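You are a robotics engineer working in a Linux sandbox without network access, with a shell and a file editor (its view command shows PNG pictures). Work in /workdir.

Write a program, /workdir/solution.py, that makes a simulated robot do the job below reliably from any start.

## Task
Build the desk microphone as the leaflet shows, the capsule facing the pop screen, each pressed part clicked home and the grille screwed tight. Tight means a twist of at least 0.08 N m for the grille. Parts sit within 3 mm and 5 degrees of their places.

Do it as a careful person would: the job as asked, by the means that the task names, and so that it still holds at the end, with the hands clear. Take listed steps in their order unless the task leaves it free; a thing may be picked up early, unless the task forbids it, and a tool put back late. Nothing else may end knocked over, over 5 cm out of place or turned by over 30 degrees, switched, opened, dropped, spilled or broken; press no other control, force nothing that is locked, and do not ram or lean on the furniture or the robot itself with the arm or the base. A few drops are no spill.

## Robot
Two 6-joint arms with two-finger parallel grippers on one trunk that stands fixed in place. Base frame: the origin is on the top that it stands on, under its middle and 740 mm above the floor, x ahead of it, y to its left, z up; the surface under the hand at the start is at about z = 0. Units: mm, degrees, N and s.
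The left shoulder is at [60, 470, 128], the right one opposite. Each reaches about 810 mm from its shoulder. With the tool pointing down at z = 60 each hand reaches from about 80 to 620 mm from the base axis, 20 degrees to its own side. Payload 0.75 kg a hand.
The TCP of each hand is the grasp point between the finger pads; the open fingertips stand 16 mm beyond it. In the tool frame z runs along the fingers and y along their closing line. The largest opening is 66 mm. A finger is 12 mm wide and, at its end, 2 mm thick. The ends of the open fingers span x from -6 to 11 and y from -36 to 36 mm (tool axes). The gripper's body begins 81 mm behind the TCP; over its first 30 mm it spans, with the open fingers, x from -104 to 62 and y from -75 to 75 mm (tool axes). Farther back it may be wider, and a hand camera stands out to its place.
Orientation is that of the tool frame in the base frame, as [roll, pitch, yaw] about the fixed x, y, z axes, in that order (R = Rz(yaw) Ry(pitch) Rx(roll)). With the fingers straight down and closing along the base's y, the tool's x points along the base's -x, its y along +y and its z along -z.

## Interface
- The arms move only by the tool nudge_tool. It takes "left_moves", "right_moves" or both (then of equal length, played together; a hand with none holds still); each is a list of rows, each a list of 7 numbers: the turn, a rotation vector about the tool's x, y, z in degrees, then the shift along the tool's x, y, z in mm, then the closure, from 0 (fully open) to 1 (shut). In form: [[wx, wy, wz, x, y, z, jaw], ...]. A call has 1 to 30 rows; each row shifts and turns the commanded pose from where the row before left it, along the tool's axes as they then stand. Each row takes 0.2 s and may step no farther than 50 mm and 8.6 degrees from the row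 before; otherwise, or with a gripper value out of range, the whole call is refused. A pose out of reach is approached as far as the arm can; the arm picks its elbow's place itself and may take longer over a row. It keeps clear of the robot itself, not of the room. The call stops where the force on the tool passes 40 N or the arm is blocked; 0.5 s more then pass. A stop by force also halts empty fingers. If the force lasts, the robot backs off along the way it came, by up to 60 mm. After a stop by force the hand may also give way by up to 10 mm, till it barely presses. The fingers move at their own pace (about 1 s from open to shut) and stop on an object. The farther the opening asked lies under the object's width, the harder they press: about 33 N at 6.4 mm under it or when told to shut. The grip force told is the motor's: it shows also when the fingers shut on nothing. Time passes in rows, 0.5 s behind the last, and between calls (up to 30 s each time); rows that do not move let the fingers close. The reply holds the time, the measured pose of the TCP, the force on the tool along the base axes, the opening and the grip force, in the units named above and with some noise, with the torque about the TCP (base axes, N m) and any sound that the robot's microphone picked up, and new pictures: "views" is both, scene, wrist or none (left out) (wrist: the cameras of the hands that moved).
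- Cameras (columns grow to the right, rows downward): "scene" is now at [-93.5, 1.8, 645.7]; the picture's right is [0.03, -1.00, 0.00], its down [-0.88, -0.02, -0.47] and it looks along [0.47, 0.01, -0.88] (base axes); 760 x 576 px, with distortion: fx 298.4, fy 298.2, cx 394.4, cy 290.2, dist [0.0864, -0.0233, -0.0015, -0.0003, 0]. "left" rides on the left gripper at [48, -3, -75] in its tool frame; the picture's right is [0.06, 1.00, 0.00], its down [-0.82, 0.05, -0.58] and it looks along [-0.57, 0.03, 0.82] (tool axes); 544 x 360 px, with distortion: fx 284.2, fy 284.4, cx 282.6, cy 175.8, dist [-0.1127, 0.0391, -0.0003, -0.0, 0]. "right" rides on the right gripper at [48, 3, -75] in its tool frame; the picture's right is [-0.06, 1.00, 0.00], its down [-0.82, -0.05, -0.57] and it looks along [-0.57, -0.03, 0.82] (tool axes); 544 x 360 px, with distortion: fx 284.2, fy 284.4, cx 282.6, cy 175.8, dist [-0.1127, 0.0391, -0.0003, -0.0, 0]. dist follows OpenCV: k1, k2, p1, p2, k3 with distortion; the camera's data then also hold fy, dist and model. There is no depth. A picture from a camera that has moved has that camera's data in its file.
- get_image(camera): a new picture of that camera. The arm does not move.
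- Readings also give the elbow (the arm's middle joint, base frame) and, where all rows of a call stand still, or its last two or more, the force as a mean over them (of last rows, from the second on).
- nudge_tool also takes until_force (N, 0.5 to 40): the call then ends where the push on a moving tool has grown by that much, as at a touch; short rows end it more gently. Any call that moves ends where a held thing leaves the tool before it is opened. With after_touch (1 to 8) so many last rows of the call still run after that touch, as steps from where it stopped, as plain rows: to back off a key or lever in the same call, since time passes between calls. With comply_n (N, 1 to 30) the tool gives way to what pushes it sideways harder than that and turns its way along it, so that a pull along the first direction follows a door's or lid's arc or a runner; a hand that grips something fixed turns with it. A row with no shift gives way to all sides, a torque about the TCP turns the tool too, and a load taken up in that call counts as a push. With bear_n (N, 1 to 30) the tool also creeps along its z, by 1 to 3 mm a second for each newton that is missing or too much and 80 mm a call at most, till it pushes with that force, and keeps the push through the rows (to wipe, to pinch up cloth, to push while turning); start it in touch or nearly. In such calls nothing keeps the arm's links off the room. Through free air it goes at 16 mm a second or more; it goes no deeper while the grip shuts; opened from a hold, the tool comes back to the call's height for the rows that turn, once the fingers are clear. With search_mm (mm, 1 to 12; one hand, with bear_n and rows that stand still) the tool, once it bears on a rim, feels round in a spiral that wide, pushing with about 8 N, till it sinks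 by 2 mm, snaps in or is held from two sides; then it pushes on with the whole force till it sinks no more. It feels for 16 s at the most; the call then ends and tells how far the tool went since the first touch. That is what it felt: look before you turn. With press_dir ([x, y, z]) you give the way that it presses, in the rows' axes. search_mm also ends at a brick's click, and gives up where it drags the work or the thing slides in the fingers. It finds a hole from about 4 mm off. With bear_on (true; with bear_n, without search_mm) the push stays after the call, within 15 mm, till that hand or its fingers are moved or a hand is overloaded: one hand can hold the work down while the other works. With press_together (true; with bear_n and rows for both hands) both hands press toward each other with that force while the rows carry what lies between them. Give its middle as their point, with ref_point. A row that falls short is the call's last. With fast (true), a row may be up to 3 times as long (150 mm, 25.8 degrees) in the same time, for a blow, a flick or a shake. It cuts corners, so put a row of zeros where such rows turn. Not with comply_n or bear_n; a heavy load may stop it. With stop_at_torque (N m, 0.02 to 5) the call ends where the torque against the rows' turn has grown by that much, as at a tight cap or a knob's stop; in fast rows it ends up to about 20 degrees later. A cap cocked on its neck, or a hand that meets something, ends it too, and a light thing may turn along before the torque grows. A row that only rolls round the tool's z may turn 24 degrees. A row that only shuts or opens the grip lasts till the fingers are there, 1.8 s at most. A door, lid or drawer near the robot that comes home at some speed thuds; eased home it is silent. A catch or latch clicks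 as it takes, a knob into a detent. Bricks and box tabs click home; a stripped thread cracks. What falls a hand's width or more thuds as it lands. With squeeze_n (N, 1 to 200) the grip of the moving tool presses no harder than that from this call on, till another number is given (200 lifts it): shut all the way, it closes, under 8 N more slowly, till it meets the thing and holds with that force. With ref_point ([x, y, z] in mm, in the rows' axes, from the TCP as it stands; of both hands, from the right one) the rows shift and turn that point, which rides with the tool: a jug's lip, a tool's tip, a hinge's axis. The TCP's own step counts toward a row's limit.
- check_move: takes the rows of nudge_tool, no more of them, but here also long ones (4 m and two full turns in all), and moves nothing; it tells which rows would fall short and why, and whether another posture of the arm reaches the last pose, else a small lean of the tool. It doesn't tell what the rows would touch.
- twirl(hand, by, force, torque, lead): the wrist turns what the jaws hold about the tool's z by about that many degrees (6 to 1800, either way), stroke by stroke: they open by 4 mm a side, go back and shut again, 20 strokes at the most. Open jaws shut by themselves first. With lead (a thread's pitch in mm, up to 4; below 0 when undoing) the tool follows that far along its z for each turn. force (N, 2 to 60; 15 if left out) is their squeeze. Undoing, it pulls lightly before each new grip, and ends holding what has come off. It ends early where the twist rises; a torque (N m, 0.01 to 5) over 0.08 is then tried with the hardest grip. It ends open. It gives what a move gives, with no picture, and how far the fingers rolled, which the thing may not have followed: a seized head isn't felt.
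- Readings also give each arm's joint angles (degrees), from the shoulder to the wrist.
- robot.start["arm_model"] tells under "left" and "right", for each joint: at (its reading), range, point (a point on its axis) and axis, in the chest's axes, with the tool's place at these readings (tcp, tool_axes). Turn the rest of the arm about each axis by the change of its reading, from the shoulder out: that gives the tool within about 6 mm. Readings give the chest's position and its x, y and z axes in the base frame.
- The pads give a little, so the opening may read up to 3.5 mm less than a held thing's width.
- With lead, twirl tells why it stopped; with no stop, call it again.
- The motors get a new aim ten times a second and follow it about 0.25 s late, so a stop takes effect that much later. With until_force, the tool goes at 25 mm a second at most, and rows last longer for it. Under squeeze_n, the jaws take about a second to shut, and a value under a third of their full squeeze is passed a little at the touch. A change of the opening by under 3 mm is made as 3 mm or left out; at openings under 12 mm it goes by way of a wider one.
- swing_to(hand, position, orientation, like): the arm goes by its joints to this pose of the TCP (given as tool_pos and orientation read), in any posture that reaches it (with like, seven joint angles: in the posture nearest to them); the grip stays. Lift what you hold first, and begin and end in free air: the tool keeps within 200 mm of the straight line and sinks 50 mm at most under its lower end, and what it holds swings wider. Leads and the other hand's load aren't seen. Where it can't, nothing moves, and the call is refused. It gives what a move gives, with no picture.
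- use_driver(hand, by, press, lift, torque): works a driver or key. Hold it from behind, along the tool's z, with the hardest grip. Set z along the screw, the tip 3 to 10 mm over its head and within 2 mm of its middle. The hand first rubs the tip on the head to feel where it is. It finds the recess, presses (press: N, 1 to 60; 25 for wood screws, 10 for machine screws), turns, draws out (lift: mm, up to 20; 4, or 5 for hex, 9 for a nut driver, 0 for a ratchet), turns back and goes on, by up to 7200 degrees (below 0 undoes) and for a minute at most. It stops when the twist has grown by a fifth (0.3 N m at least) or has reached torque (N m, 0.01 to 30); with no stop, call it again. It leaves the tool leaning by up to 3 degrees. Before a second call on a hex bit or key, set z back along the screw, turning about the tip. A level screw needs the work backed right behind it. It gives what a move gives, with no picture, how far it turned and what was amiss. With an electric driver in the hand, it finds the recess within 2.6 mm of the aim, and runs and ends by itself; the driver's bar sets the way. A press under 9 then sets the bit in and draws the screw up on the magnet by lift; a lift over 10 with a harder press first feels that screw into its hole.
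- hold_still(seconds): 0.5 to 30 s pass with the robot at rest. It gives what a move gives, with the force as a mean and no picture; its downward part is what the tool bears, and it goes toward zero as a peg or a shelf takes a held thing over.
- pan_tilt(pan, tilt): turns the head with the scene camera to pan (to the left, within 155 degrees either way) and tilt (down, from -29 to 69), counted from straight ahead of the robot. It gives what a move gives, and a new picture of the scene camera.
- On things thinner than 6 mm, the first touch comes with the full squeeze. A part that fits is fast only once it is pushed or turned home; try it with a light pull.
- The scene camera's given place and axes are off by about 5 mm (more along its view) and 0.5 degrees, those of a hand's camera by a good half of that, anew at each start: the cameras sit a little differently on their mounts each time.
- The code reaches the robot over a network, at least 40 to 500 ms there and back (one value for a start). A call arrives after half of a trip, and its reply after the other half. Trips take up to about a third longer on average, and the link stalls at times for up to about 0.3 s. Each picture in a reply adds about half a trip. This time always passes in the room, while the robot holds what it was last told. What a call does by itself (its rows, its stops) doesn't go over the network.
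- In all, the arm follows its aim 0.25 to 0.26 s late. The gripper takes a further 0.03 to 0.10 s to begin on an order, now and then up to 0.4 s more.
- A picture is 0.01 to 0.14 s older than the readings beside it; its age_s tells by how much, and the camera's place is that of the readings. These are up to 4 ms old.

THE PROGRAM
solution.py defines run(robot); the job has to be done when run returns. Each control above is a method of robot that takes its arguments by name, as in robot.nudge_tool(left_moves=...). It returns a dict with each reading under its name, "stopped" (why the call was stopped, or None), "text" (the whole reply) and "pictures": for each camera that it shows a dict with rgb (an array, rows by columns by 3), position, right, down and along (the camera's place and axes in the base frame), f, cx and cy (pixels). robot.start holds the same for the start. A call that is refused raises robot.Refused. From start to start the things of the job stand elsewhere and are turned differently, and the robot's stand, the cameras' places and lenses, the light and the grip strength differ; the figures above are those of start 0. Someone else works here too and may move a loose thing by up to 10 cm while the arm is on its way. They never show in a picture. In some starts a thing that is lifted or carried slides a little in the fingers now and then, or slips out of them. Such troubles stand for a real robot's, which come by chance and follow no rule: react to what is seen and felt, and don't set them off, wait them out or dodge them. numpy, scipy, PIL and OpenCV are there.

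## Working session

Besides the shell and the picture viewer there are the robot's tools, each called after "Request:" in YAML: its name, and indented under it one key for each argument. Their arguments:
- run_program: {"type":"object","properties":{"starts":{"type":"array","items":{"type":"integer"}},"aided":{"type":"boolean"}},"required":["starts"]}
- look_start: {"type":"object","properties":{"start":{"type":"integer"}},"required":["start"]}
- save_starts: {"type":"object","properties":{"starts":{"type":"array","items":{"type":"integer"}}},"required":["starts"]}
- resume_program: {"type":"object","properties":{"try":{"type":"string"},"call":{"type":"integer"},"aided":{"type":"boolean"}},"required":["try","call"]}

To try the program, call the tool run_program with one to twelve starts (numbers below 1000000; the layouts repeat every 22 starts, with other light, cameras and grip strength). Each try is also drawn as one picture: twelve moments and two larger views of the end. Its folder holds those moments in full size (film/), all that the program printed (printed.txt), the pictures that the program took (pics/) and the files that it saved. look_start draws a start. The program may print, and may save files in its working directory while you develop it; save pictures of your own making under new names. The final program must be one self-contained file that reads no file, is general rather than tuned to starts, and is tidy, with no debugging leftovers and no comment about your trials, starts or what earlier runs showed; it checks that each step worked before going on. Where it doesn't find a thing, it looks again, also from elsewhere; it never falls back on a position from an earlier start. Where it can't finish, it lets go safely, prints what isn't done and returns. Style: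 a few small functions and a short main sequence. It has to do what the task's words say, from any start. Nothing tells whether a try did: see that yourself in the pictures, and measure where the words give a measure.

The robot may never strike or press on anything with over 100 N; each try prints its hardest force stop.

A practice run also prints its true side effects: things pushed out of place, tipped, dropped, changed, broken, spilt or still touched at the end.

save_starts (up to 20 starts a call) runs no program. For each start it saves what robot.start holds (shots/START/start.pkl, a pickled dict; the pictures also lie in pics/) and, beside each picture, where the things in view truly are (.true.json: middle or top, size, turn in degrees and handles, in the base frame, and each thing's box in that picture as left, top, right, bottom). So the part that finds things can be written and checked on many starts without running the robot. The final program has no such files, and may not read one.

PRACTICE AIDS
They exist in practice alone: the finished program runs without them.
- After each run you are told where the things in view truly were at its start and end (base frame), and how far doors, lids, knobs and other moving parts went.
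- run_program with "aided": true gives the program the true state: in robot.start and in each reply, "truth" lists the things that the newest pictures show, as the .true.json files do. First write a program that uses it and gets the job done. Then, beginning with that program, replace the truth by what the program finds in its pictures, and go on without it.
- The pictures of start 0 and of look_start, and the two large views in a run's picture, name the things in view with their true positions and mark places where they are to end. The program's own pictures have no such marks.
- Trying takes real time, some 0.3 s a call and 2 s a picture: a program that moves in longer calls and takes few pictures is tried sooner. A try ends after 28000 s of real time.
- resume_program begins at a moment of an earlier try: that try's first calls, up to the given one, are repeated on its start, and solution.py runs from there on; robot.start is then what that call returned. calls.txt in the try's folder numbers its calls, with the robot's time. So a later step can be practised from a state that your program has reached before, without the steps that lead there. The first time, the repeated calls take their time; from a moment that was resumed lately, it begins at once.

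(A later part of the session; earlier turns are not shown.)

```bash
cd /workdir; cp -r src tmp/src_028; ls; wc -l src/*; cat src/80_plans*
```

```text
__pycache__
dev
pics
runs
shots
solution.py
src
start0
tmp
   84 src/10_geometry.py
  129 src/20_shapes.py
  192 src/30_pictures.py
  191 src/40_parts.py
   57 src/50_belief.py
  228 src/60_arm.py
  193 src/70_bench.py
  254 src/75_finding.py
  130 src/80_plans.py
  185 src/85_steps.py
   83 src/90_main.py
 1726 total
# ---------------------------------------------------------------- choosing grasps

BACK_OFF = 45  # how far behind a grasp the hand stops to look
HOVER = 18  # how far above everything a part is brought over its seat
FINGER_FACE = np.linspace(np.linspace([-0.5, 0, 15], [9.2, 0, 15], 9), np.linspace([-15, 0, -25], [17, 0, -25], 9), 11)


@functools.cache
def fits_hand(part, grasp):
    """Whether a part in this grasp is clear of the hand's body, and of the fingers but for where they pinch it."""
    faces = FINGER_FACE.reshape(-1, 3) + Y * (grasp.width / 2 + 0.7)
    points = apply(grasp.pose, np.vstack([HAND_BALLS[:, :3], faces, faces * [1, -1, 1]]))
    needed = np.r_[HAND_BALLS[:, 3] + 6, np.zeros(2 * len(faces))]
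    return all((solid.distance(points) > needed).all() for solid in part.shape)


def holds(bench, part, T, grasps, lift=25, support=None):
    """The ways to hold a part at T, coming from behind and going up by lift: {(arm, grasp): [(cost, tool), ...]}."""
    found = {}
    for arm, grasp in itertools.product(bench.arms, [grasp for grasp in grasps if fits_hand(part, grasp)]):
        for tool in T @ turn(Z, part.turns) @ grasp.pose:
            if tool[2, 2] < 0.1 and np.linalg.norm(tool[:3, 3] - HAND * tool[:3, 2] - arm.shoulder) < 610:
                found.setdefault((arm, grasp.opening), []).append((grasp, tool))
    ways = {}
    for (arm, opening), options in found.items():
        tools = np.array([tool for _, tool in options])
        joints = arm.solve(np.array([tools, tools @ shift(z=-BACK_OFF), shift(z=lift) @ tools]))
        cost = arm.strain(joints).max(0) + np.where(np.ptp(joints, axis=0).max(-1) < 40, 0, np.inf)
        cost += 12 * np.maximum((tools @ arm.mount)[:, 2, 2] + 0.4, 0)  # a camera that looks up misses the table
        which = np.isfinite(cost)
        touch = bench.clearance(arm, joints[:, which], opening, skip=[part]).min(0)
        room = bench.clearance(arm, joints[:, which], opening, skip=[part, support], tips=20).min(0)
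        cost[which] += np.where(touch > -0.5, 16 * np.maximum(1 - room / 22, 0) ** 3, np.inf)
        for k in np.argsort(cost)[:np.isfinite(cost).sum()]:
            ways.setdefault((arm, options[k][0]), []).append((cost[k], tools[k]))
    return ways


@dataclass
class Carry:
    cost: float
    arm: Arm
    grasp: Grasp
    start: np.ndarray  # the tool's pose at the pick
    goal: np.ndarray  # and where it lets go
    tip: float = None  # how the part is to rest on the table; None: it goes to its seat


def carries(starts, goals, tip=None):
    """The ways for one hand to get from the starts to the goals, the easiest first."""
    found = []
    for arm, grasp in [key for key in starts if key in goals]:
        for (a, start), (b, goal) in itertools.product(starts[arm, grasp][:4], goals[arm, grasp][:3]):
            swing = abs(arm.solve(start) - arm.solve(goal)).max() / 200
            found.append(Carry(grasp.cost * (tip is None) + a + b + swing, arm, grasp, start, goal, tip))
    return sorted(found, key=lambda carry: carry.cost)


def permitted(bench, arm, tool):
    """Whether the robot lets the hand come to this pose, and a little beyond, without meeting its own body."""
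    bench.park(bench.other(arm))
    around = arm.solve(np.array([shift(x, y) @ tool for x, y in ((4, 0), (0, 4), (-4, 0), (0, -4))]))
    stops = arm.joints, drawn_in(arm.joints), drawn_in(around[0]), around[0]
    path = np.vstack([*(np.linspace(a, b, 8)[1:] for a, b in zip(stops, stops[1:])), around])
    return max(arm.barred(path), default=0) < 0.85


def first_permitted(bench, ways):
    known = {}
    for way in itertools.takewhile(lambda _: len(known) < 120, sorted(ways, key=lambda way: way.cost)):
        for tool in (way.start, way.goal):
            if (way.arm, tool.tobytes()) not in known:
                known[way.arm, tool.tobytes()] = permitted(bench, way.arm, tool)
            if not known[way.arm, tool.tobytes()]:
                break
        else:
            return way
    return None


def free_places(bench, part, tip):
    """Poses on the table, well clear of all else, where a part could be laid: the handiest first."""
    rest, solids = part.resting(tip), bench.fixed() + bench.solids([part])
    yaws = (0,) if tip in (0, 180) else range(0, 360, 30)
    spots = np.array(list(itertools.product(range(60, 361, 20), range(-320, 321, 20), [15])))
    room = np.min([solid.distance(spots) for solid in solids], 0)
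    merit, places = np.minimum(room, 90) - np.linalg.norm(spots - [220, 0, 0], axis=1) / 8, []
    while len(places) < 8 * len(yaws) and merit.max() > -np.inf:
        spot = spots[merit.argmax()]
        merit[np.linalg.norm(spots - spot, axis=1) < 70] = -np.inf
        places += [shift(*spot[:2]) @ turn(Z, yaw) @ rest for yaw in yaws]
    return [T for T in places if min(solid.distance(apply(T, part.points())).min() for solid in solids) > 15]


def relays(bench, part, tips, starts, seats):
    """The ways to lay a part on the table in the first of the tips from which its seat can be reached."""
    found = []
    for tip in tips:
        for T in free_places(bench, part, tip):
            there = holds(bench, part, T, dict.fromkeys(grasp for _, grasp in [*starts, *seats]))
            onward = carries(there, seats) if part.turn_shows(tip) else []
            for way in carries(starts, there, tip)[:4]:
                way.cost += onward[0].cost + 4 if onward else 40 + tip
                found.append(way)
        if any(way.cost < 40 for way in found):
            break
    return found


def plan(bench, part, to_seat=True):
    """The next carry: straight to the seat, else to a place on the table from which the seat is easier to reach."""
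    holder = bench.holder()
    if holder:
        seating = [Grasp(inv(holder.held), holder.width)]
        starts = {(holder, seating[0]): [(0, holder.tool())]}
    else:
        seating = part.grasps
        starts = holds(bench, part, part.pose(), [*part.grasps, *part.spare], support=bench.rack)
    seats = holds(bench, part, bench.foot.pose() @ part.seat, seating, part.depth + part.above + HOVER, bench.foot)
    best = first_permitted(bench, carries(starts, seats)) if to_seat and part.turn_shows(lean(part.pose())) else None
    if best and best.cost < 9:
        return best
    best = first_permitted(bench, relays(bench, part, sorted(part.tips), starts, seats) + [best] * bool(best))
    for tip in (70, 50, 25, 0) if holder else ():  # as flat as the hand can lay it
        best = best or first_permitted(bench, relays(bench, part, [tip], starts, {}))
    if best is None:
        raise Trouble(f'no hand can take the {part.name} further')
    return best
```

```bash
cd /workdir; cat src/85_steps* src/90_main*
```

```text
# ---------------------------------------------------------------- handling parts

ASIDES = [(0, 0), (0, 0), *(1.2 * turn(Z, np.array([0, 180, 60, 240, 120, 300]))[:, :2, 0])]


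def check_hold(bench, arm, picture, sigma=(0.3, 0.7, 0.3, 0.5, 0.2, 0.5)):
    """Fits the held part in the hand's picture, as it was and as if it had slid in the fingers a little or far."""
    prior, cover = inv(arm.mount) @ arm.held, moved(bench.solids(), inv(arm.camera()))
    pad = inv(arm.held) @ shift(*PAD)
    A = np.column_stack([untwist(pad @ twist(v) @ inv(pad)) for v in np.eye(6)])
    best = 0.15
    for spread in (sigma, (1, 5, 2, 3, 0.4, 3), (3, 20, 6, 8, 0.5, 8)):
        quality, seen, _ = arm.load.fit(picture, prior, A * np.square(spread) @ A.T, cover)
        turned, slid = np.linalg.norm(between(prior @ pad, seen @ pad).reshape(2, 3), axis=1)
        merit = quality - min(0.015 * (turned + slid), 0.2)
        if merit > best + 0.03:
            best, arm.held = merit, arm.mount @ seen


def let_go(bench, arm):
    """Opens the hand, backs off and notes where the part was left."""
    arm.relax()
    if arm.load:
        bench.leave(arm.load, arm.tool() @ arm.held)
    arm.load = None
    arm.grip(arm.opening + SPARE)
    arm.line(arm.tool() @ shift(z=-BACK_OFF))
    arm.grip(WIDEST)


def review(bench, arm, part):
    """Looks at the foot and at a part on it; tells whether both are there."""
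    picture = arm.picture()
    return bench.look(arm, bench.foot, picture) and bench.look(arm, part, picture)


def lift(bench, arm):
    """Lifts what the hand has just taken; where the rack comes along, it puts both down again."""
    rack, before = bench.rack, arm.camera()
    arm.line(shift(z=25) @ arm.tool())
    if arm.load.berth is not None and rack in bench.standing:
        picture, cover = arm.picture(), moved(arm.load.shape, inv(arm.mount) @ arm.held)
        stayed, came = (rack.fit(picture, inv(camera) @ rack.pose(), np.diag([4, 9, 16, 25, 25, 1]), cover)[0]
                        for camera in (arm.camera(), before))
        if came > max(2 * stayed, 0.4):
            arm.press(PAD, 25)
            let_go(bench, arm)
            raise Trouble('the rack came along')


def pick(bench, part, way):
    """Looks at a part from just behind the grasp, takes it and lifts it."""
    arm, grasp = way.arm, inv(part.pose()) @ way.start
    bench.go(arm, way.start @ shift(z=-BACK_OFF))
    part.spot.loosen([3, 3, 0, 0, 0, 0])
    if not bench.look(arm, part):
        raise Trouble(f'the {part.name} is not where it was')
    tool = part.pose() @ grasp
    arm.jaw = 1 - way.grasp.opening / WIDEST
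    arm.line(tool @ shift(z=-18))
    arm.settle(tool, tolerance=0.9, away=-tool[:3, 2])
    arm.relax()
    arm.grip(0, squeeze_n=part.squeeze)
    if not max(way.grasp.width - 5, 2) < arm.opening < way.grasp.width + 2.5:
        arm.grip(max(way.grasp.opening - SPARE, arm.opening))
        let_go(bench, arm)
        part.astray = True
        raise Trouble(f'the fingers missed the {part.name}')
    arm.load, arm.held, arm.width = part, inv(arm.tool()) @ part.pose(), arm.opening
    arm.held = shift(y=-(arm.held @ grasp @ shift(*PAD))[1, 3]) @ arm.held
    bench.standing.remove(part)
    part.astray, part.not_at, part.views = False, (), ()
    check_hold(bench, arm, arm.picture(), (1, 0.7, 2.5, 1, 0.5, 0.7))
    lift(bench, arm)


def set_down(bench, part, way):
    """Lays the held part on the table."""
    arm = way.arm
    places = way.goal @ inv(way.grasp.pose) @ turn(Z, part.turns)
    T = places[angle_between(places @ inv(arm.held), way.goal).argmin()]
    bench.go(arm, shift(z=25) @ T @ inv(arm.held))
    check_hold(bench, arm, arm.picture())
    arm.settle(shift(z=4) @ T @ inv(arm.held), arm.held[:3, 3], 1.5)
    arm.press(arm.held[:3, 3], 4)
    let_go(bench, arm)
    if way.tip not in part.tips:
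        return bench.lose(part)
    rest, part.laid, part.score = part.resting(way.tip), (way.tip,), 0
    yaw = heading(T[:3, 2]) if 30 < way.tip < 150 else heading(T[:3, 1]) - 90
    bench.put(part, rest, [*(T[:2, 3] - (turn(Z, yaw) @ rest)[:2, 3]), yaw], [2, 2, 3])


def fit_on(bench, part, way):
    """Brings the held part over its seat, lowers it and presses it home; where it catches, it aims again."""
    arm, hover = way.arm, part.depth + part.above + HOVER
    seat = bench.seat(part, way.goal @ arm.held)

    def target(height):
        return shift(z=height) @ bench.foot.pose() @ seat @ inv(arm.held)

    def height():
        return (arm.tool() @ arm.held - bench.foot.pose() @ seat)[2, 3]

    def take_aim():
        picture = arm.picture()
        check_hold(bench, arm, picture)
        return bench.look(arm, bench.foot, picture)

    bench.go(arm, target(hover))
    if not take_aim():
        bench.foot.spot.loosen([5, 5, 3, 0, 0, 0])
        raise Trouble('the foot is not where it was')
    arm.line(target(hover - 9))
    caught = part.depth
    for aside in ASIDES:
        arm.line(target(caught + 6), 8)
        take_aim()
        arm.settle(shift(*aside) @ target(caught + 3), arm.held[:3, 3], 0.5)
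        arm.press(arm.held[:3, 3], height(), part.play if part.clicks else -np.inf)
        part.home = arm.clicked
        arm.relax()
        bench.foot.spot.loosen([0.3, 0.3, 0.2, 0, 0, 0])
        take_aim()
        if part.home or -3 < height() < part.play:
            let_go(bench, arm)
            if not review(bench, arm, part) and not part.home:
                bench.lose(part)
            return
        caught = height() if 0 < height() < part.depth - 6 else part.depth
    arm.line(target(hover))
    raise Trouble(f'the {part.name} does not go onto its seat')


def reach_over(bench, part, grasps):
    """Brings a hand to a seated part in one of the grasps, a look away from it; gives the arm and the tool's pose."""
    tops = holds(bench, part, bench.foot.pose() @ part.seat @ shift(z=part.play / 2), grasps, 0, bench.foot)
    way = first_permitted(bench, carries(tops, tops))
    if way is None:
        raise Trouble(f'no hand reaches the top of the {part.name}')
    grasp = inv(bench.foot.pose()) @ way.start
    bench.go(way.arm, way.start @ shift(z=-BACK_OFF))
    if not (review(bench, way.arm, part) and bench.seated(part)):
        bench.lose(part)
        raise Trouble(f'the {part.name} is not where it was')
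    return way.arm, bench.foot.pose() @ grasp


def push_home(bench, part):
    """Presses a seated part down with the shut fingertips until it clicks."""
    top = shift(z=part.points()[:, 2].max() + 3)
    arm, tool = reach_over(bench, part, [Grasp(top @ turn(Y, 180 + t) @ shift(*-END), 0, abs(t) / 5) for t in UPRIGHT])
    arm.grip(0)
    arm.line(tool @ shift(z=-12))
    arm.settle(tool, END)
    arm.press(END, 3 + part.play / 2, np.inf)
    part.home = arm.clicked
    arm.relax()
    arm.line(shift(z=20) @ arm.tool())
    arm.grip(WIDEST)
    if not part.home:
        raise Trouble(f'the {part.name} does not click')


def screw_down(bench, part):
    """Turns the seated grille from above until a further try at the full twist gains nothing."""
    arm, tool = reach_over(bench, part, [Grasp(shift(z=48) @ turn(Y, 180), 50)])
    tool = tool @ twist(arm.flange.value)
    arm.line(tool @ shift(z=-18))
    for _ in range(14):
        arm.settle(tool, tolerance=1)
        arm.relax()
        reply = arm.read(bench.robot.twirl(hand=arm.side, by=240, force=25, torque=0.15, lead=1.0))
        tight = 'torque asked for' in str(reply['stopped']) and reply['fingers rolled'] < 10
        arm.slack = np.zeros(6)
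        arm.follow([arm.solve(tool @ shift(z=-BACK_OFF * tight))])
        if tight:
            break
    bench.foot.spot.loosen([4, 4, 5, 0, 0, 0])
    part.spot.loosen([2, 2, 0, 3, 1, 1])
    part.home = tight and review(bench, arm, part) and bench.seated(part)
    if not part.home:
        raise Trouble(f'the {part.name} does not get tight')


# ---------------------------------------------------------------- the job

def calibrate(bench, arm):
    """Learns the errors of an arm's readings by looking at the foot from three sides."""
    foot, seen = bench.foot, 0
    while seen < 3:
        if len(foot.views) > 7 or not approach(bench, [arm], foot.middle(), 240 if seen else 300, foot, 45):
            raise Trouble(f'the {arm.side} hand does not see the foot')
        if bench.look(arm, foot, needed=0.36):
            seen += 1
        else:
            survey(bench)
    foot.views = ()


def get_ready(bench):
    """Parks the arms, calibrates them and finds all the things."""
    for arm in bench.arms:
        arm.find_mount()
        arm.follow([arm.joints - [0, 12, 0, 0, 0, 0], drawn_in(arm.joints), PARKED])
    survey(bench)
    if bench.foot not in bench.standing:
        raise Trouble('the foot is nowhere to be seen')
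    for arm in bench.arms:
        calibrate(bench, arm)
    bench.standing = [bench.foot]
    survey(bench)
    sweep(bench, bench.parts)


def advance(bench, part):
    """Takes a part one carry further; tells whether it is now fast on its seat."""
    locate(bench, part)
    if not (part.home or bench.seated(part)):
        way = plan(bench, part)
        if not way.arm.load:
            pick(bench, part, way)
        (fit_on if way.tip is None else set_down)(bench, part, way)
    if bench.seated(part) and not part.home:
        if part.clicks:
            push_home(bench, part)
        if part.screws:
            screw_down(bench, part)
        return True
    return part.home


def install(bench, part):
    """Fits one part to the microphone; after a trouble it looks afresh and goes on from there."""
    for _ in range(12):
        try:
            if advance(bench, part):
                return bench.join(part)
        except (Trouble, bench.robot.Refused) as trouble:
            print(f'Trying again: {trouble}.')
            for arm in bench.arms:
                if arm.jaw and not arm.load:
                    arm.relax()
                    arm.grip(WIDEST)
    raise Trouble(f'the {part.name} could not be fitted')


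def clear_hands(bench):
    """Lays down what a hand still holds and parks the arms."""
    arm = bench.holder()
    if arm:
        set_down(bench, arm.load, plan(bench, arm.load, to_seat=False))
    for arm in bench.arms:
        bench.park(arm)


def run(robot):
    bench = Bench(robot)
    try:
        get_ready(bench)
        for part in bench.parts:
            install(bench, part)
    except (Trouble, robot.Refused) as trouble:
        print(f'Stopped: {trouble}. Not fitted:', ', '.join(part.name for part in bench.parts if part in bench.loose))
    try:
        clear_hands(bench)
    except (Trouble, robot.Refused) as trouble:
        print(f'The hands are not clear: {trouble}.')
```

```bash
cd /workdir; cat src/60_arm* src/70_bench*
```

```text
# ---------------------------------------------------------------- an arm

UPPER_ARM, FOREARM, HAND = np.array([59.6, 0, 300]), 300, 199.8
LOWEST, HIGHEST = np.array([-165, -98, 22, -168, 12, -168]), np.array([165, 66, 172, 168, 121, 168])
PARKED = np.array([0, -14, 90, 0, 104, 0.0])
PLAY = np.array([0.16, 0.9, 0.35, 0.08, 0.25, 0.2])  # how far friction keeps a moving joint behind its command
STIFFNESS = np.array([300, 300, 300, 60, 120, 60])  # N m per radian
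LIGHT, HARD = 12, 31  # N: the push that slides a part on, and the one that clicks it home
MOUNTS = {'left': [-28.07, -26.48, 83.6, 48, -3, -75], 'right': [-26.9, -28.55, 90.16, 48, 3, -75]}
FINGER_BALLS = np.array([[1.5, 1, 15, 1], [7.5, 1, 15, 1], [4, 2.5, 9, 4], [3, 4.5, 0, 7], [2, 9, -18, 11],
                         [0, 14, -42, 17], [0, 17, -66, 20]])
HAND_BALLS = np.array([[0, -55, -100, 24], [0, -20, -102, 26], [0, 20, -102, 26], [0, 55, -100, 24],
                       [46, -9, -90, 17], [46, 9, -90, 17], [-48, 0, -112, 24], [-78, 0, -116, 26],
                       [-102, 0, -120, 26], [0, 0, -135, 36], [0, 0, -170, 33], [0, 0, -200, 33]])


def drawn_in(joints):
    """The posture that faces the same way with the hand drawn in as when parked."""
    return PARKED + joints * [1, 0, 0, 0, 0, 1]


class Arm:
    """Moves one arm by its joints. Poses are true ones: the readings corrected by the calibration."""

    def __init__(self, robot, side, belief):
        self.robot, self.side, self.sign = robot, side, {'left': -1, 'right': 1}[side]
        self.shoulder = np.array([60, -470 * self.sign, 128.0])
        self.offsets = belief.unknown(np.zeros(6), [2, 2, 2.5, 4, 4, 4])
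        self.flange = belief.unknown([0, 0, 0, -1, 0, -1], [0.3, 0.3, 0.3, 0.7, 0.5, 0.7])
        self.mount = twist(np.array(MOUNTS[side]))
        self.jaw, self.slack, self.clicked = 0.0, np.zeros(6), False  # slack: the command less the reading
        self.load, self.held, self.width = None, None, 0  # what it holds, its pose in the tool and its width
        self.read(robot.start)

    # kinematics

    def links(self, joints):
        """The frames of the forearm and of the tool."""
        q1, q2, q3, q4, q5, q6 = np.moveaxis(joints * [self.sign, 1, 1, self.sign, 1, self.sign], -1, 0)
        forearm = pose(self.shoulder) @ turn(Z, q1) @ turn(Y, q2) @ pose(UPPER_ARM) @ turn(Y, q3)
        return forearm, forearm @ shift(z=FOREARM) @ turn(Z, q4) @ turn(Y, q5) @ turn(Z, q6) @ shift(z=HAND)

    def angles(self, T):
        """The inverse of links, with the elbow up and the wrist bent down."""
        x, y, z = np.moveaxis(T[..., :3, 3] - HAND * T[..., :3, 2] - self.shoulder, -1, 0)
        upper, far, crank = np.linalg.norm(UPPER_ARM), np.sqrt(x * x + y * y + z * z), heading(UPPER_ARM[::-2])
        elbow = np.arccos(np.clip((far ** 2 - upper ** 2 - FOREARM ** 2) / (2 * upper * FOREARM), -1, 1))
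        q1, q3 = heading((x, y)), np.degrees(elbow) + crank
        q2 = heading((z, np.hypot(x, y))) - heading((upper + FOREARM * np.cos(elbow), FOREARM * np.sin(elbow))) - crank
        M = np.moveaxis(turn(Y, -q2 - q3) @ turn(Z, -q1) @ T, (-2, -1), (0, 1))
        q4, q5, q6 = heading(M[:, 2]), np.degrees(np.arccos(M[2, 2].clip(-1, 1))), heading((-M[2, 0], M[2, 1]))
        return np.stack([self.sign * q1, q2, q3, self.sign * q4, q5, self.sign * q6], -1)

    def tool(self, joints=None):
        joints = self.joints if joints is None else joints
        return self.links(joints + self.offsets.value)[1] @ twist(self.flange.value)

    def camera(self):
        return self.tool() @ self.mount

    def solve(self, T):
        return self.angles(T @ inv(twist(self.flange.value))) - self.offsets.value

    def strain(self, joints):
        """A cost that grows toward the joints' limits and is infinite beyond them."""
        room = np.minimum(joints - LOWEST, HIGHEST - joints)
        room[..., 2] = np.minimum(room[..., 2], room[..., 2] + self.offsets.value[2])
        cost = 3 * (np.maximum(1 - room / 20, 0) ** 2).sum(-1) + ((joints[..., [3, 5]] / [70, 200]) ** 2).sum(-1)
        wrist = apply(self.links(joints)[0], [FOREARM * Z])[..., 0, :] - self.shoulder
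        ahead = (wrist * turn(Z, self.sign * joints[..., 0])[..., :3, 0]).sum(-1)
        return np.where((room.min(-1) > 0) & (ahead > 70), cost, np.inf)

    def balls(self, joints, opening, load=np.zeros((0, 3))):
        """Centres and radii of balls that fill the arm and cover the points of its load."""
        fingers = FINGER_BALLS + [0, opening / 2, 0, 0]
        hand = np.vstack([fingers, fingers * [1, -1, 1, 1], HAND_BALLS, np.c_[load, np.zeros(len(load))]])
        forearm = apply(self.links(joints + self.offsets.value)[0], np.outer(np.arange(0, FOREARM, 43), Z))
        return np.concatenate([apply(self.tool(joints), hand[:, :3]), forearm], -2), np.r_[hand[:, 3], [35] * 7]

    def lever(self, point):
        """How a point that rides with the tool moves with each joint, in mm per degree."""
        here = apply(self.tool(), [point])
        return (apply(self.tool(self.joints + 0.01 * np.eye(6)), [point]) - here)[:, 0].T / 0.01

    # readings and moves

    def read(self, reply):
        axes = Rotation.from_euler('xyz', reply[self.side + '_orientation'], degrees=True).as_matrix()
        self.joints = self.angles(pose(reply[self.side + '_tool_pos'], axes))
        self.force = np.array(reply[self.side + '_contact_force'])
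        self.opening, self.reply = reply[self.side + '_opening'], reply
        self.clicked |= 'snap' in reply.get('heard', '')
        return reply

    def picture(self):
        self.command([self.joints + self.slack], views='wrist')
        picture = Picture(self.reply['pictures'][self.side])
        picture.camera = self.camera()
        picture.mask_fingers(inv(self.mount), self.opening)
        return picture

    def find_mount(self):
        """Places the camera by the edges of the fingers in its picture."""
        picture = Picture(self.robot.start['pictures'][self.side])
        edges = [Wire([(c[k], c[k + 1]) for c in finger_corners(self.opening) for k in (0, 2, 3)])]
        prior, covariance = inv(self.mount), np.diag(np.array([0.3, 0.3, 0.3, 4, 4, 4]) ** 2)
        fits = [picture.refine(edges, prior @ shift(*v), prior, covariance, (8, 5, 3, 2, 1.5))
                for v in itertools.product((-4, 0, 4), (-3, 0, 3), (-4, 0, 4))]
        self.mount = inv(max(fits, key=lambda f: f[0])[1])

    def rows(self, commands):
        poses = self.links(np.array(commands))[1]
        return [[*between(a, b).tolist(), self.jaw] for a, b in zip(poses, poses[1:])]

    def barred(self, path):
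        """The places on a path, from 0 to 1, where the robot says that it would fall short."""
        picks = np.linspace(len(path) - 1, 0, min(len(path), 30)).round().astype(int)[::-1]
        rows = self.rows([self.joints + self.slack, *path[picks]])
        text = self.robot.check_move(**{self.side + '_moves': rows})['text']
        short = re.search(r'fall short: row ([\d, ]+)', text)
        return [int(row) / len(picks) for row in short[1].split(',')] if short else []

    def command(self, commands, **options):
        """Plays joint commands; tells whether they ran to their end."""
        path = [self.joints + self.slack]
        for goal in commands:
            path.extend(self.pace(path[-1], goal, 45))
        for k in range(0, len(path) - 1, 30):
            batch = path[k:k + 31]
            self.read(self.robot.nudge_tool(**{self.side + '_moves': self.rows(batch)}, **options))
            stopped = self.reply['stopped'] or 'out of reach' in self.reply['text']
            self.slack = np.zeros(6) if stopped else batch[-1] - self.joints
            if self.load and ('left the tool' in str(stopped) or self.opening < 0.6 * self.width):
                part, self.load = self.load, None
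                part.astray = True
                raise Trouble(f'the {part.name} slipped out of the fingers')
            if stopped:
                return False
        return True

    def follow(self, path):
        """Goes through free air along a path of joint angles, leading each joint by its play."""
        steps = np.diff([self.joints, *path], axis=0)
        leads, lead = [], self.slack.clip(-PLAY, PLAY)
        for step in steps:
            lead = np.where(abs(step) > 0.03, PLAY * np.sign(step), lead)
            leads.append(lead)
        before = self.joints
        if not self.command([self.joints + leads[0], *(np.array(path) + leads)]):
            raise Trouble(f'the {self.side} arm was stopped: {self.reply["stopped"] or "out of reach"}')
        ran = (abs(self.joints - before) > 0.3) & (abs(steps[-1]) > 0.1)
        self.slack = np.where(ran, lead, self.slack.clip(-PLAY, PLAY))

    def pace(self, a, b, step=36):
        """The joint angles on the way from a to b, a row apart."""
        tools = self.links(np.linspace(a, b, 9))[1]
        turned, shifted = 8 * np.max([np.linalg.norm(between(A, B).reshape(2, 3), axis=1)
                                      for A, B in zip(tools, tools[1:])], 0)
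        return np.linspace(a, b, int(max(5.5 * turned, shifted) / step) + 2)[1:]

    def line(self, target, step=12):
        """Moves the tool in a straight line."""
        start = self.tool()
        way = between(start, target)
        count = int(max(np.linalg.norm(way[:3]) / 4, np.linalg.norm(way[3:]) / step)) + 1
        path = self.solve(np.array([start @ twist(way * (k + 1) / count) for k in range(count)]))
        if abs(path - path.clip(LOWEST, HIGHEST)).max() > 5 or abs(np.diff([self.joints, *path], axis=0)).max() > 25:
            raise Trouble(f'the {self.side} arm does not reach far enough')
        self.follow(path)

    def settle(self, target, point=PAD, tolerance=0.6, away=Z):
        """Brings a point that rides with the tool to where the target pose has it.

        The joints stick, so every try backs away and comes in by the same stroke, aimed anew by the last miss.
        It ends where it touches something.
        """
        goal = self.solve(target)
        back = self.solve(pose(10 * away) @ target) - goal
        play = PLAY * np.where(back > -0.01, 1, -1)
        aim = goal - play
        for gain in (1, 0.6, 0.6, 0.5, 0.5, 0.5, 0.5, 0):
            stroke = [aim + share * back for share in (1, 0.5, 0.15, 0, 0)]
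            if not self.command([self.joints + play, *[aim + back + 2.4 * play] * 2, *stroke]):
                raise Trouble(f'the {self.side} arm was stopped')
            miss = (apply(target, [point]) - apply(self.tool(), [point]))[0]
            miss -= 0.6 * (miss @ away) * away
            askew = angle_between(self.tool(), target)
            if max(np.linalg.norm(miss), askew / 1.5) < tolerance or np.linalg.norm(self.force) > LIGHT:
                return
            aim = aim + gain * (goal - self.joints)

    def press(self, point, depth, firm=-np.inf, beyond=3.5):
        """Lowers a point that rides with the tool by depth, or a little beyond, and gives what is left of depth.

        It ends at a click or at a light resistance, but within firm of the depth it pushes hard.
        """
        def height():
            return apply(self.tool(), [point])[0, 2]

        start, top = self.links(self.joints + self.slack)[1], height()
        sunk, push, step, self.clicked = 0, 0, 2.5, False
        for _ in range(50):
            limit = HARD if depth - sunk < firm else LIGHT
            spent = push > 1.6 * limit or self.force[2] > (limit if push > 4 else HARD)
            if spent or self.clicked or sunk > depth + beyond:
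                break
            spring = np.degrees(np.degrees(self.lever(point)[2]) / 1000 * -push / STIFFNESS)
            if not self.command([self.angles(shift(z=-sunk - step) @ start) + spring]):
                break
            gained = top - height() - sunk
            sunk += gained
            push = push + 4 if gained < 0.35 * step else max(push - 2.5 * max(gained - step, 0), 0)
            step = np.clip(min(1.5 * gained, (depth - sunk) / 2), 2, 7)
        return depth - sunk

    def relax(self):
        """Takes the spring out of the joints, bit by bit as long as they still push."""
        for _ in range(8):
            if self.force[2] > 5:
                self.command([self.joints + self.slack * max(1 - 0.8 / (abs(self.slack).max() + 1e-6), 0)])
        self.slack = self.slack.clip(-PLAY, PLAY)
        self.command([self.joints])

    def grip(self, opening, **options):
        self.jaw = float(np.clip(1 - opening / WIDEST, 0, 1))
        self.read(self.robot.nudge_tool(**{self.side + '_moves': [[0] * 6 + [self.jaw]]}, **options))


# ---------------------------------------------------------------- the bench

POLE = [Solid(116, 0, 14), Solid(92, 0, 82), Solid(44, 0, 700, shift(12) @ turn(Y, -15))]
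BASE = [Solid(210, 0, 80), Solid(140, 80, 160)]
WALL = [Solid((3000, 300), 0, 900, shift(y=270))]  # what may stand behind the leaflet
RAISES = np.array([[0, a, b, 0, -a - b, 0] for a in (0, -5, -12, -22, -36, -50) for b in (0, -10, -25, -45, 15, 35)])
LIFTS = np.array([shift(z=up) for up in (0, 40, 100, 200)])
RETREATS = np.array([shift(z=-back) for back in (0, 40, 100)])
STEPS = np.array(list(itertools.product(*[(-2, 0, 2)] * 3, *[(-4, 0, 4)] * 2, [0])))


def ways_out(arm, joints, gaps, climbs):
    """Postures near the given one: raised, drawn back, and in so many small steps toward wider gaps."""
    tools = LIFTS[:, None] @ arm.tool(joints) @ RETREATS
    postures = [*joints + RAISES[1:], *arm.solve(tools.reshape(-1, 4, 4)[1:])]
    for _ in range(climbs):
        options = joints + STEPS
        joints = options[(gaps(options) - 3 * arm.strain(options).clip(0, 99)).argmax()]
        postures.append(joints)
    return np.clip(postures, LOWEST + 1, HIGHEST - 1)


class Bench:
    """The two arms and all that stands between them."""

    def __init__(self, robot):
        self.robot, self.belief = robot, Belief()
        self.arms = [Arm(robot, side, self.belief) for side in ('left', 'right')]
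        self.foot, self.rack, self.leaflet, self.parts = make_foot(), make_rack(), make_leaflet(), make_parts()
        self.loose = [self.foot, self.leaflet, self.rack, *sorted(self.parts, key=Thing.plainness)]
        self.standing = []  # the things whose places are known
        for thing in self.loose:
            thing.spot = self.belief.unknown(np.zeros(6), np.zeros(6))

    def put(self, thing, rest, spot, sigma):
        """Notes that a thing stands at a spot: x, y, yaw and, unless it lies flat on the table, lift and lean."""
        thing.rest = rest
        thing.spot.reset([*spot, 0, 0, 0][:6], [*sigma, 0, 0, 0][:6])
        if thing not in self.standing:
            self.standing.append(thing)

    def place(self, thing, T, rest, sigma):
        """Notes that a thing was found at T, resting in that way."""
        spot = T @ inv(rest)
        free_turn = len(thing.turns) > 2 and abs(rest[2, 2]) > 0.9
        self.put(thing, rest, [*spot[:2, 3], heading(spot[:, 0]), spot[2, 3]], [sigma, sigma, 0 if free_turn else 4])

    def lose(self, part):
        """Notes that a part is not where it was thought to be, and may lie any way up."""
        part.astray = True
        if part in self.standing:
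            self.standing.remove(part)

    def leave(self, thing, T):
        """Notes that a thing was let go at T."""
        middle = apply(T, thing.points()).mean(0)
        self.put(thing, shift(*-middle) @ T, [*middle[:2], 0, middle[2]], [1.5, 1.5, 1.5, 1.5, 2, 2])

    def join(self, part):
        """Notes that a part is now one with the foot."""
        self.loose.remove(part)
        self.standing.remove(part)
        self.foot.fitted += tuple(moved(part.shape, part.seat))

    def seat(self, part, T):
        """Of the poses in which a part may sit on the foot, the nearest to T."""
        seats = part.seat @ turn(Z, part.turns)
        return seats[angle_between(self.foot.pose() @ seats, T).argmin()]

    def seated(self, part):
        """Whether a part stands on its seat, or so little above it as it does before it is made fast."""
        if part not in self.standing:
            return False
        miss = between(self.foot.pose() @ self.seat(part, part.pose()), part.pose())
        return np.linalg.norm(miss[:2]) < 6 and np.linalg.norm(miss[3:5]) < 4 and abs(miss[5]) < part.play + 1

    def holder(self):
        return next((arm for arm in self.arms if arm.load), None)

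    def other(self, arm):
        return self.arms[arm is self.arms[0]]

    def fixed(self):
        return POLE + [solid for arm in self.arms for solid in moved(BASE, shift(*arm.shoulder[:2]))]

    def solids(self, skip=()):
        return [solid for thing in self.standing if thing not in skip
                for solid in moved(thing.solids(), thing.pose()) if not solid.mark]

    # keeping clear

    def clearance(self, arm, joints, opening, load=np.zeros((0, 3)), skip=(), tips=0):
        """The smallest gap between the arm and the things, for each of the postures.

        The fingertips and the load count as that much farther from the table as tips says.
        """
        centres, radii = arm.balls(joints, opening, load)
        gap = centres[..., 2] + tips * (radii < 12)
        wall = moved(WALL, self.leaflet.pose()) if self.leaflet in self.standing else []
        for solid in self.fixed() + wall + self.solids(skip):
            gap = np.minimum(gap, solid.distance(centres))
        return (gap - radii).min(-1)

    def apart(self, arm, joints, opening, load=np.zeros((0, 3))):
        """The smallest gap between the arm in these postures and the other one as it stands."""
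        other = self.other(arm)
        (a, ra), (b, rb) = arm.balls(joints, opening, load), other.balls(other.joints, other.opening)
        return (np.linalg.norm(a[..., None, :] - b, axis=-1) - ra[:, None] - rb).min((-1, -2))

    def route(self, arm, goal, margin=25, climbs=0):
        """A path of joint angles to the goal that keeps clear, by way of raised or drawn back postures where needed."""
        load = apply(arm.held, arm.load.points()) if arm.load else np.zeros((0, 3))
        ends = np.array([arm.joints, goal])

        def gaps(path):
            return np.minimum(self.clearance(arm, path, arm.opening, load), self.apart(arm, path, arm.opening, load))

        def clear(path):
            away = np.linalg.norm(arm.tool(path)[:, None, :3, 3] - arm.tool(ends)[:, :3, 3], axis=-1)
            return gaps(path) >= np.minimum((tight + 0.15 * away).min(1), margin)

        tight = np.minimum(gaps(ends) - 1.5, margin)
        vias = np.vstack([PARKED, *(ways_out(arm, end, gaps, climbs) for end in ends)])
        nodes = np.vstack([ends, vias[np.isfinite(arm.strain(vias)) & clear(vias)]])
        lengths, known, refusals = np.linalg.norm(nodes - nodes[:, None], axis=-1) + 5, set(), 0
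        while refusals < 15:
            total, onward = dijkstra(lengths, indices=1, return_predecessors=True)
            if np.isinf(total[0]):
                break
            legs = [(0, onward[0])]
            while legs[-1][1] != 1:
                legs.append((legs[-1][1], onward[legs[-1][1]]))
            for a, b in sorted(set(legs) - known, key=min):
                if not clear(np.linspace(nodes[a], nodes[b], int(abs(nodes[a] - nodes[b]).max() / 1.5) + 2)).all():
                    break
                known.add((a, b))
            else:
                paths = [arm.pace(nodes[a], nodes[b]) for a, b in legs]
                path = np.vstack(paths)
                barred = arm.barred(path)
                if not barred:
                    return path
                a, b = legs[np.searchsorted(np.cumsum([len(part) for part in paths]), barred[0] * len(path) - 0.5)]
                refusals += 1
            lengths[a, b] = lengths[b, a] = np.inf
        if margin > 8:
            return self.route(arm, goal, margin / 2 if climbs else margin, 20)
        raise Trouble(f'the {arm.side} arm finds no clear way')

    def park(self, arm):
        if abs(arm.joints - PARKED)[:3].max() > 15:
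            arm.follow(self.route(arm, PARKED))

    def go(self, arm, target, margin=25):
        self.park(self.other(arm))
        arm.follow(self.route(arm, arm.solve(target), margin))

    # looking

    def look(self, arm, thing, picture=None, needed=SEEN):
        """Fits a standing thing in the hand's picture and learns from it; tells whether it is there."""
        picture = picture or arm.picture()
        arm.offsets.loosen([0.03] * 6)
        unknowns = [arm.offsets, arm.flange, thing.spot]

        def model():
            return inv(arm.camera()) @ thing.pose()

        cover = moved(self.solids([thing]), inv(arm.camera()))
        cover += moved(arm.load.shape, inv(arm.mount) @ arm.held) if arm.load else []
        prior, _, covariance = self.belief.predict(model, unknowns)
        quality, seen, covariance = thing.fit(picture, prior, covariance, cover)
        if quality < needed:
            return False
        self.belief.learn(model, unknowns, seen, covariance)
        return True

    def viewpoints(self, arm, point, distance, thing, margin):
        """Clear tool poses, with their costs, that show the point past the fingertips: easy and new ones first."""
        sight = turn(Y, -16)[:3, 2] * distance + arm.mount[:3, 3]
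        poses = np.array([pose(point) @ turn(Z, a) @ turn(Y, 106 + slope) @ pose(-sight)
                          for a in ANY_TURN for slope in (53, 68, 83)])
        joints = arm.solve(poses)
        cost = arm.strain(joints) + abs(joints - arm.joints).max(-1) / 60
        cost += np.where(self.clearance(arm, joints, arm.opening) < margin, np.inf, 0)
        for T in thing.views if thing else ():
            cost += 4 * np.maximum(1 - angle_between(T, poses) / 80, 0)
        sights = np.linspace((poses @ arm.mount)[:, :3, 3], point, 25)
        for solid in self.fixed() + self.solids([thing]):
            cost += 3 * (solid.distance(sights).min(0) < 12)
        return [(cost[k], poses[k]) for k in np.argsort(cost) if np.isfinite(cost[k])]
```

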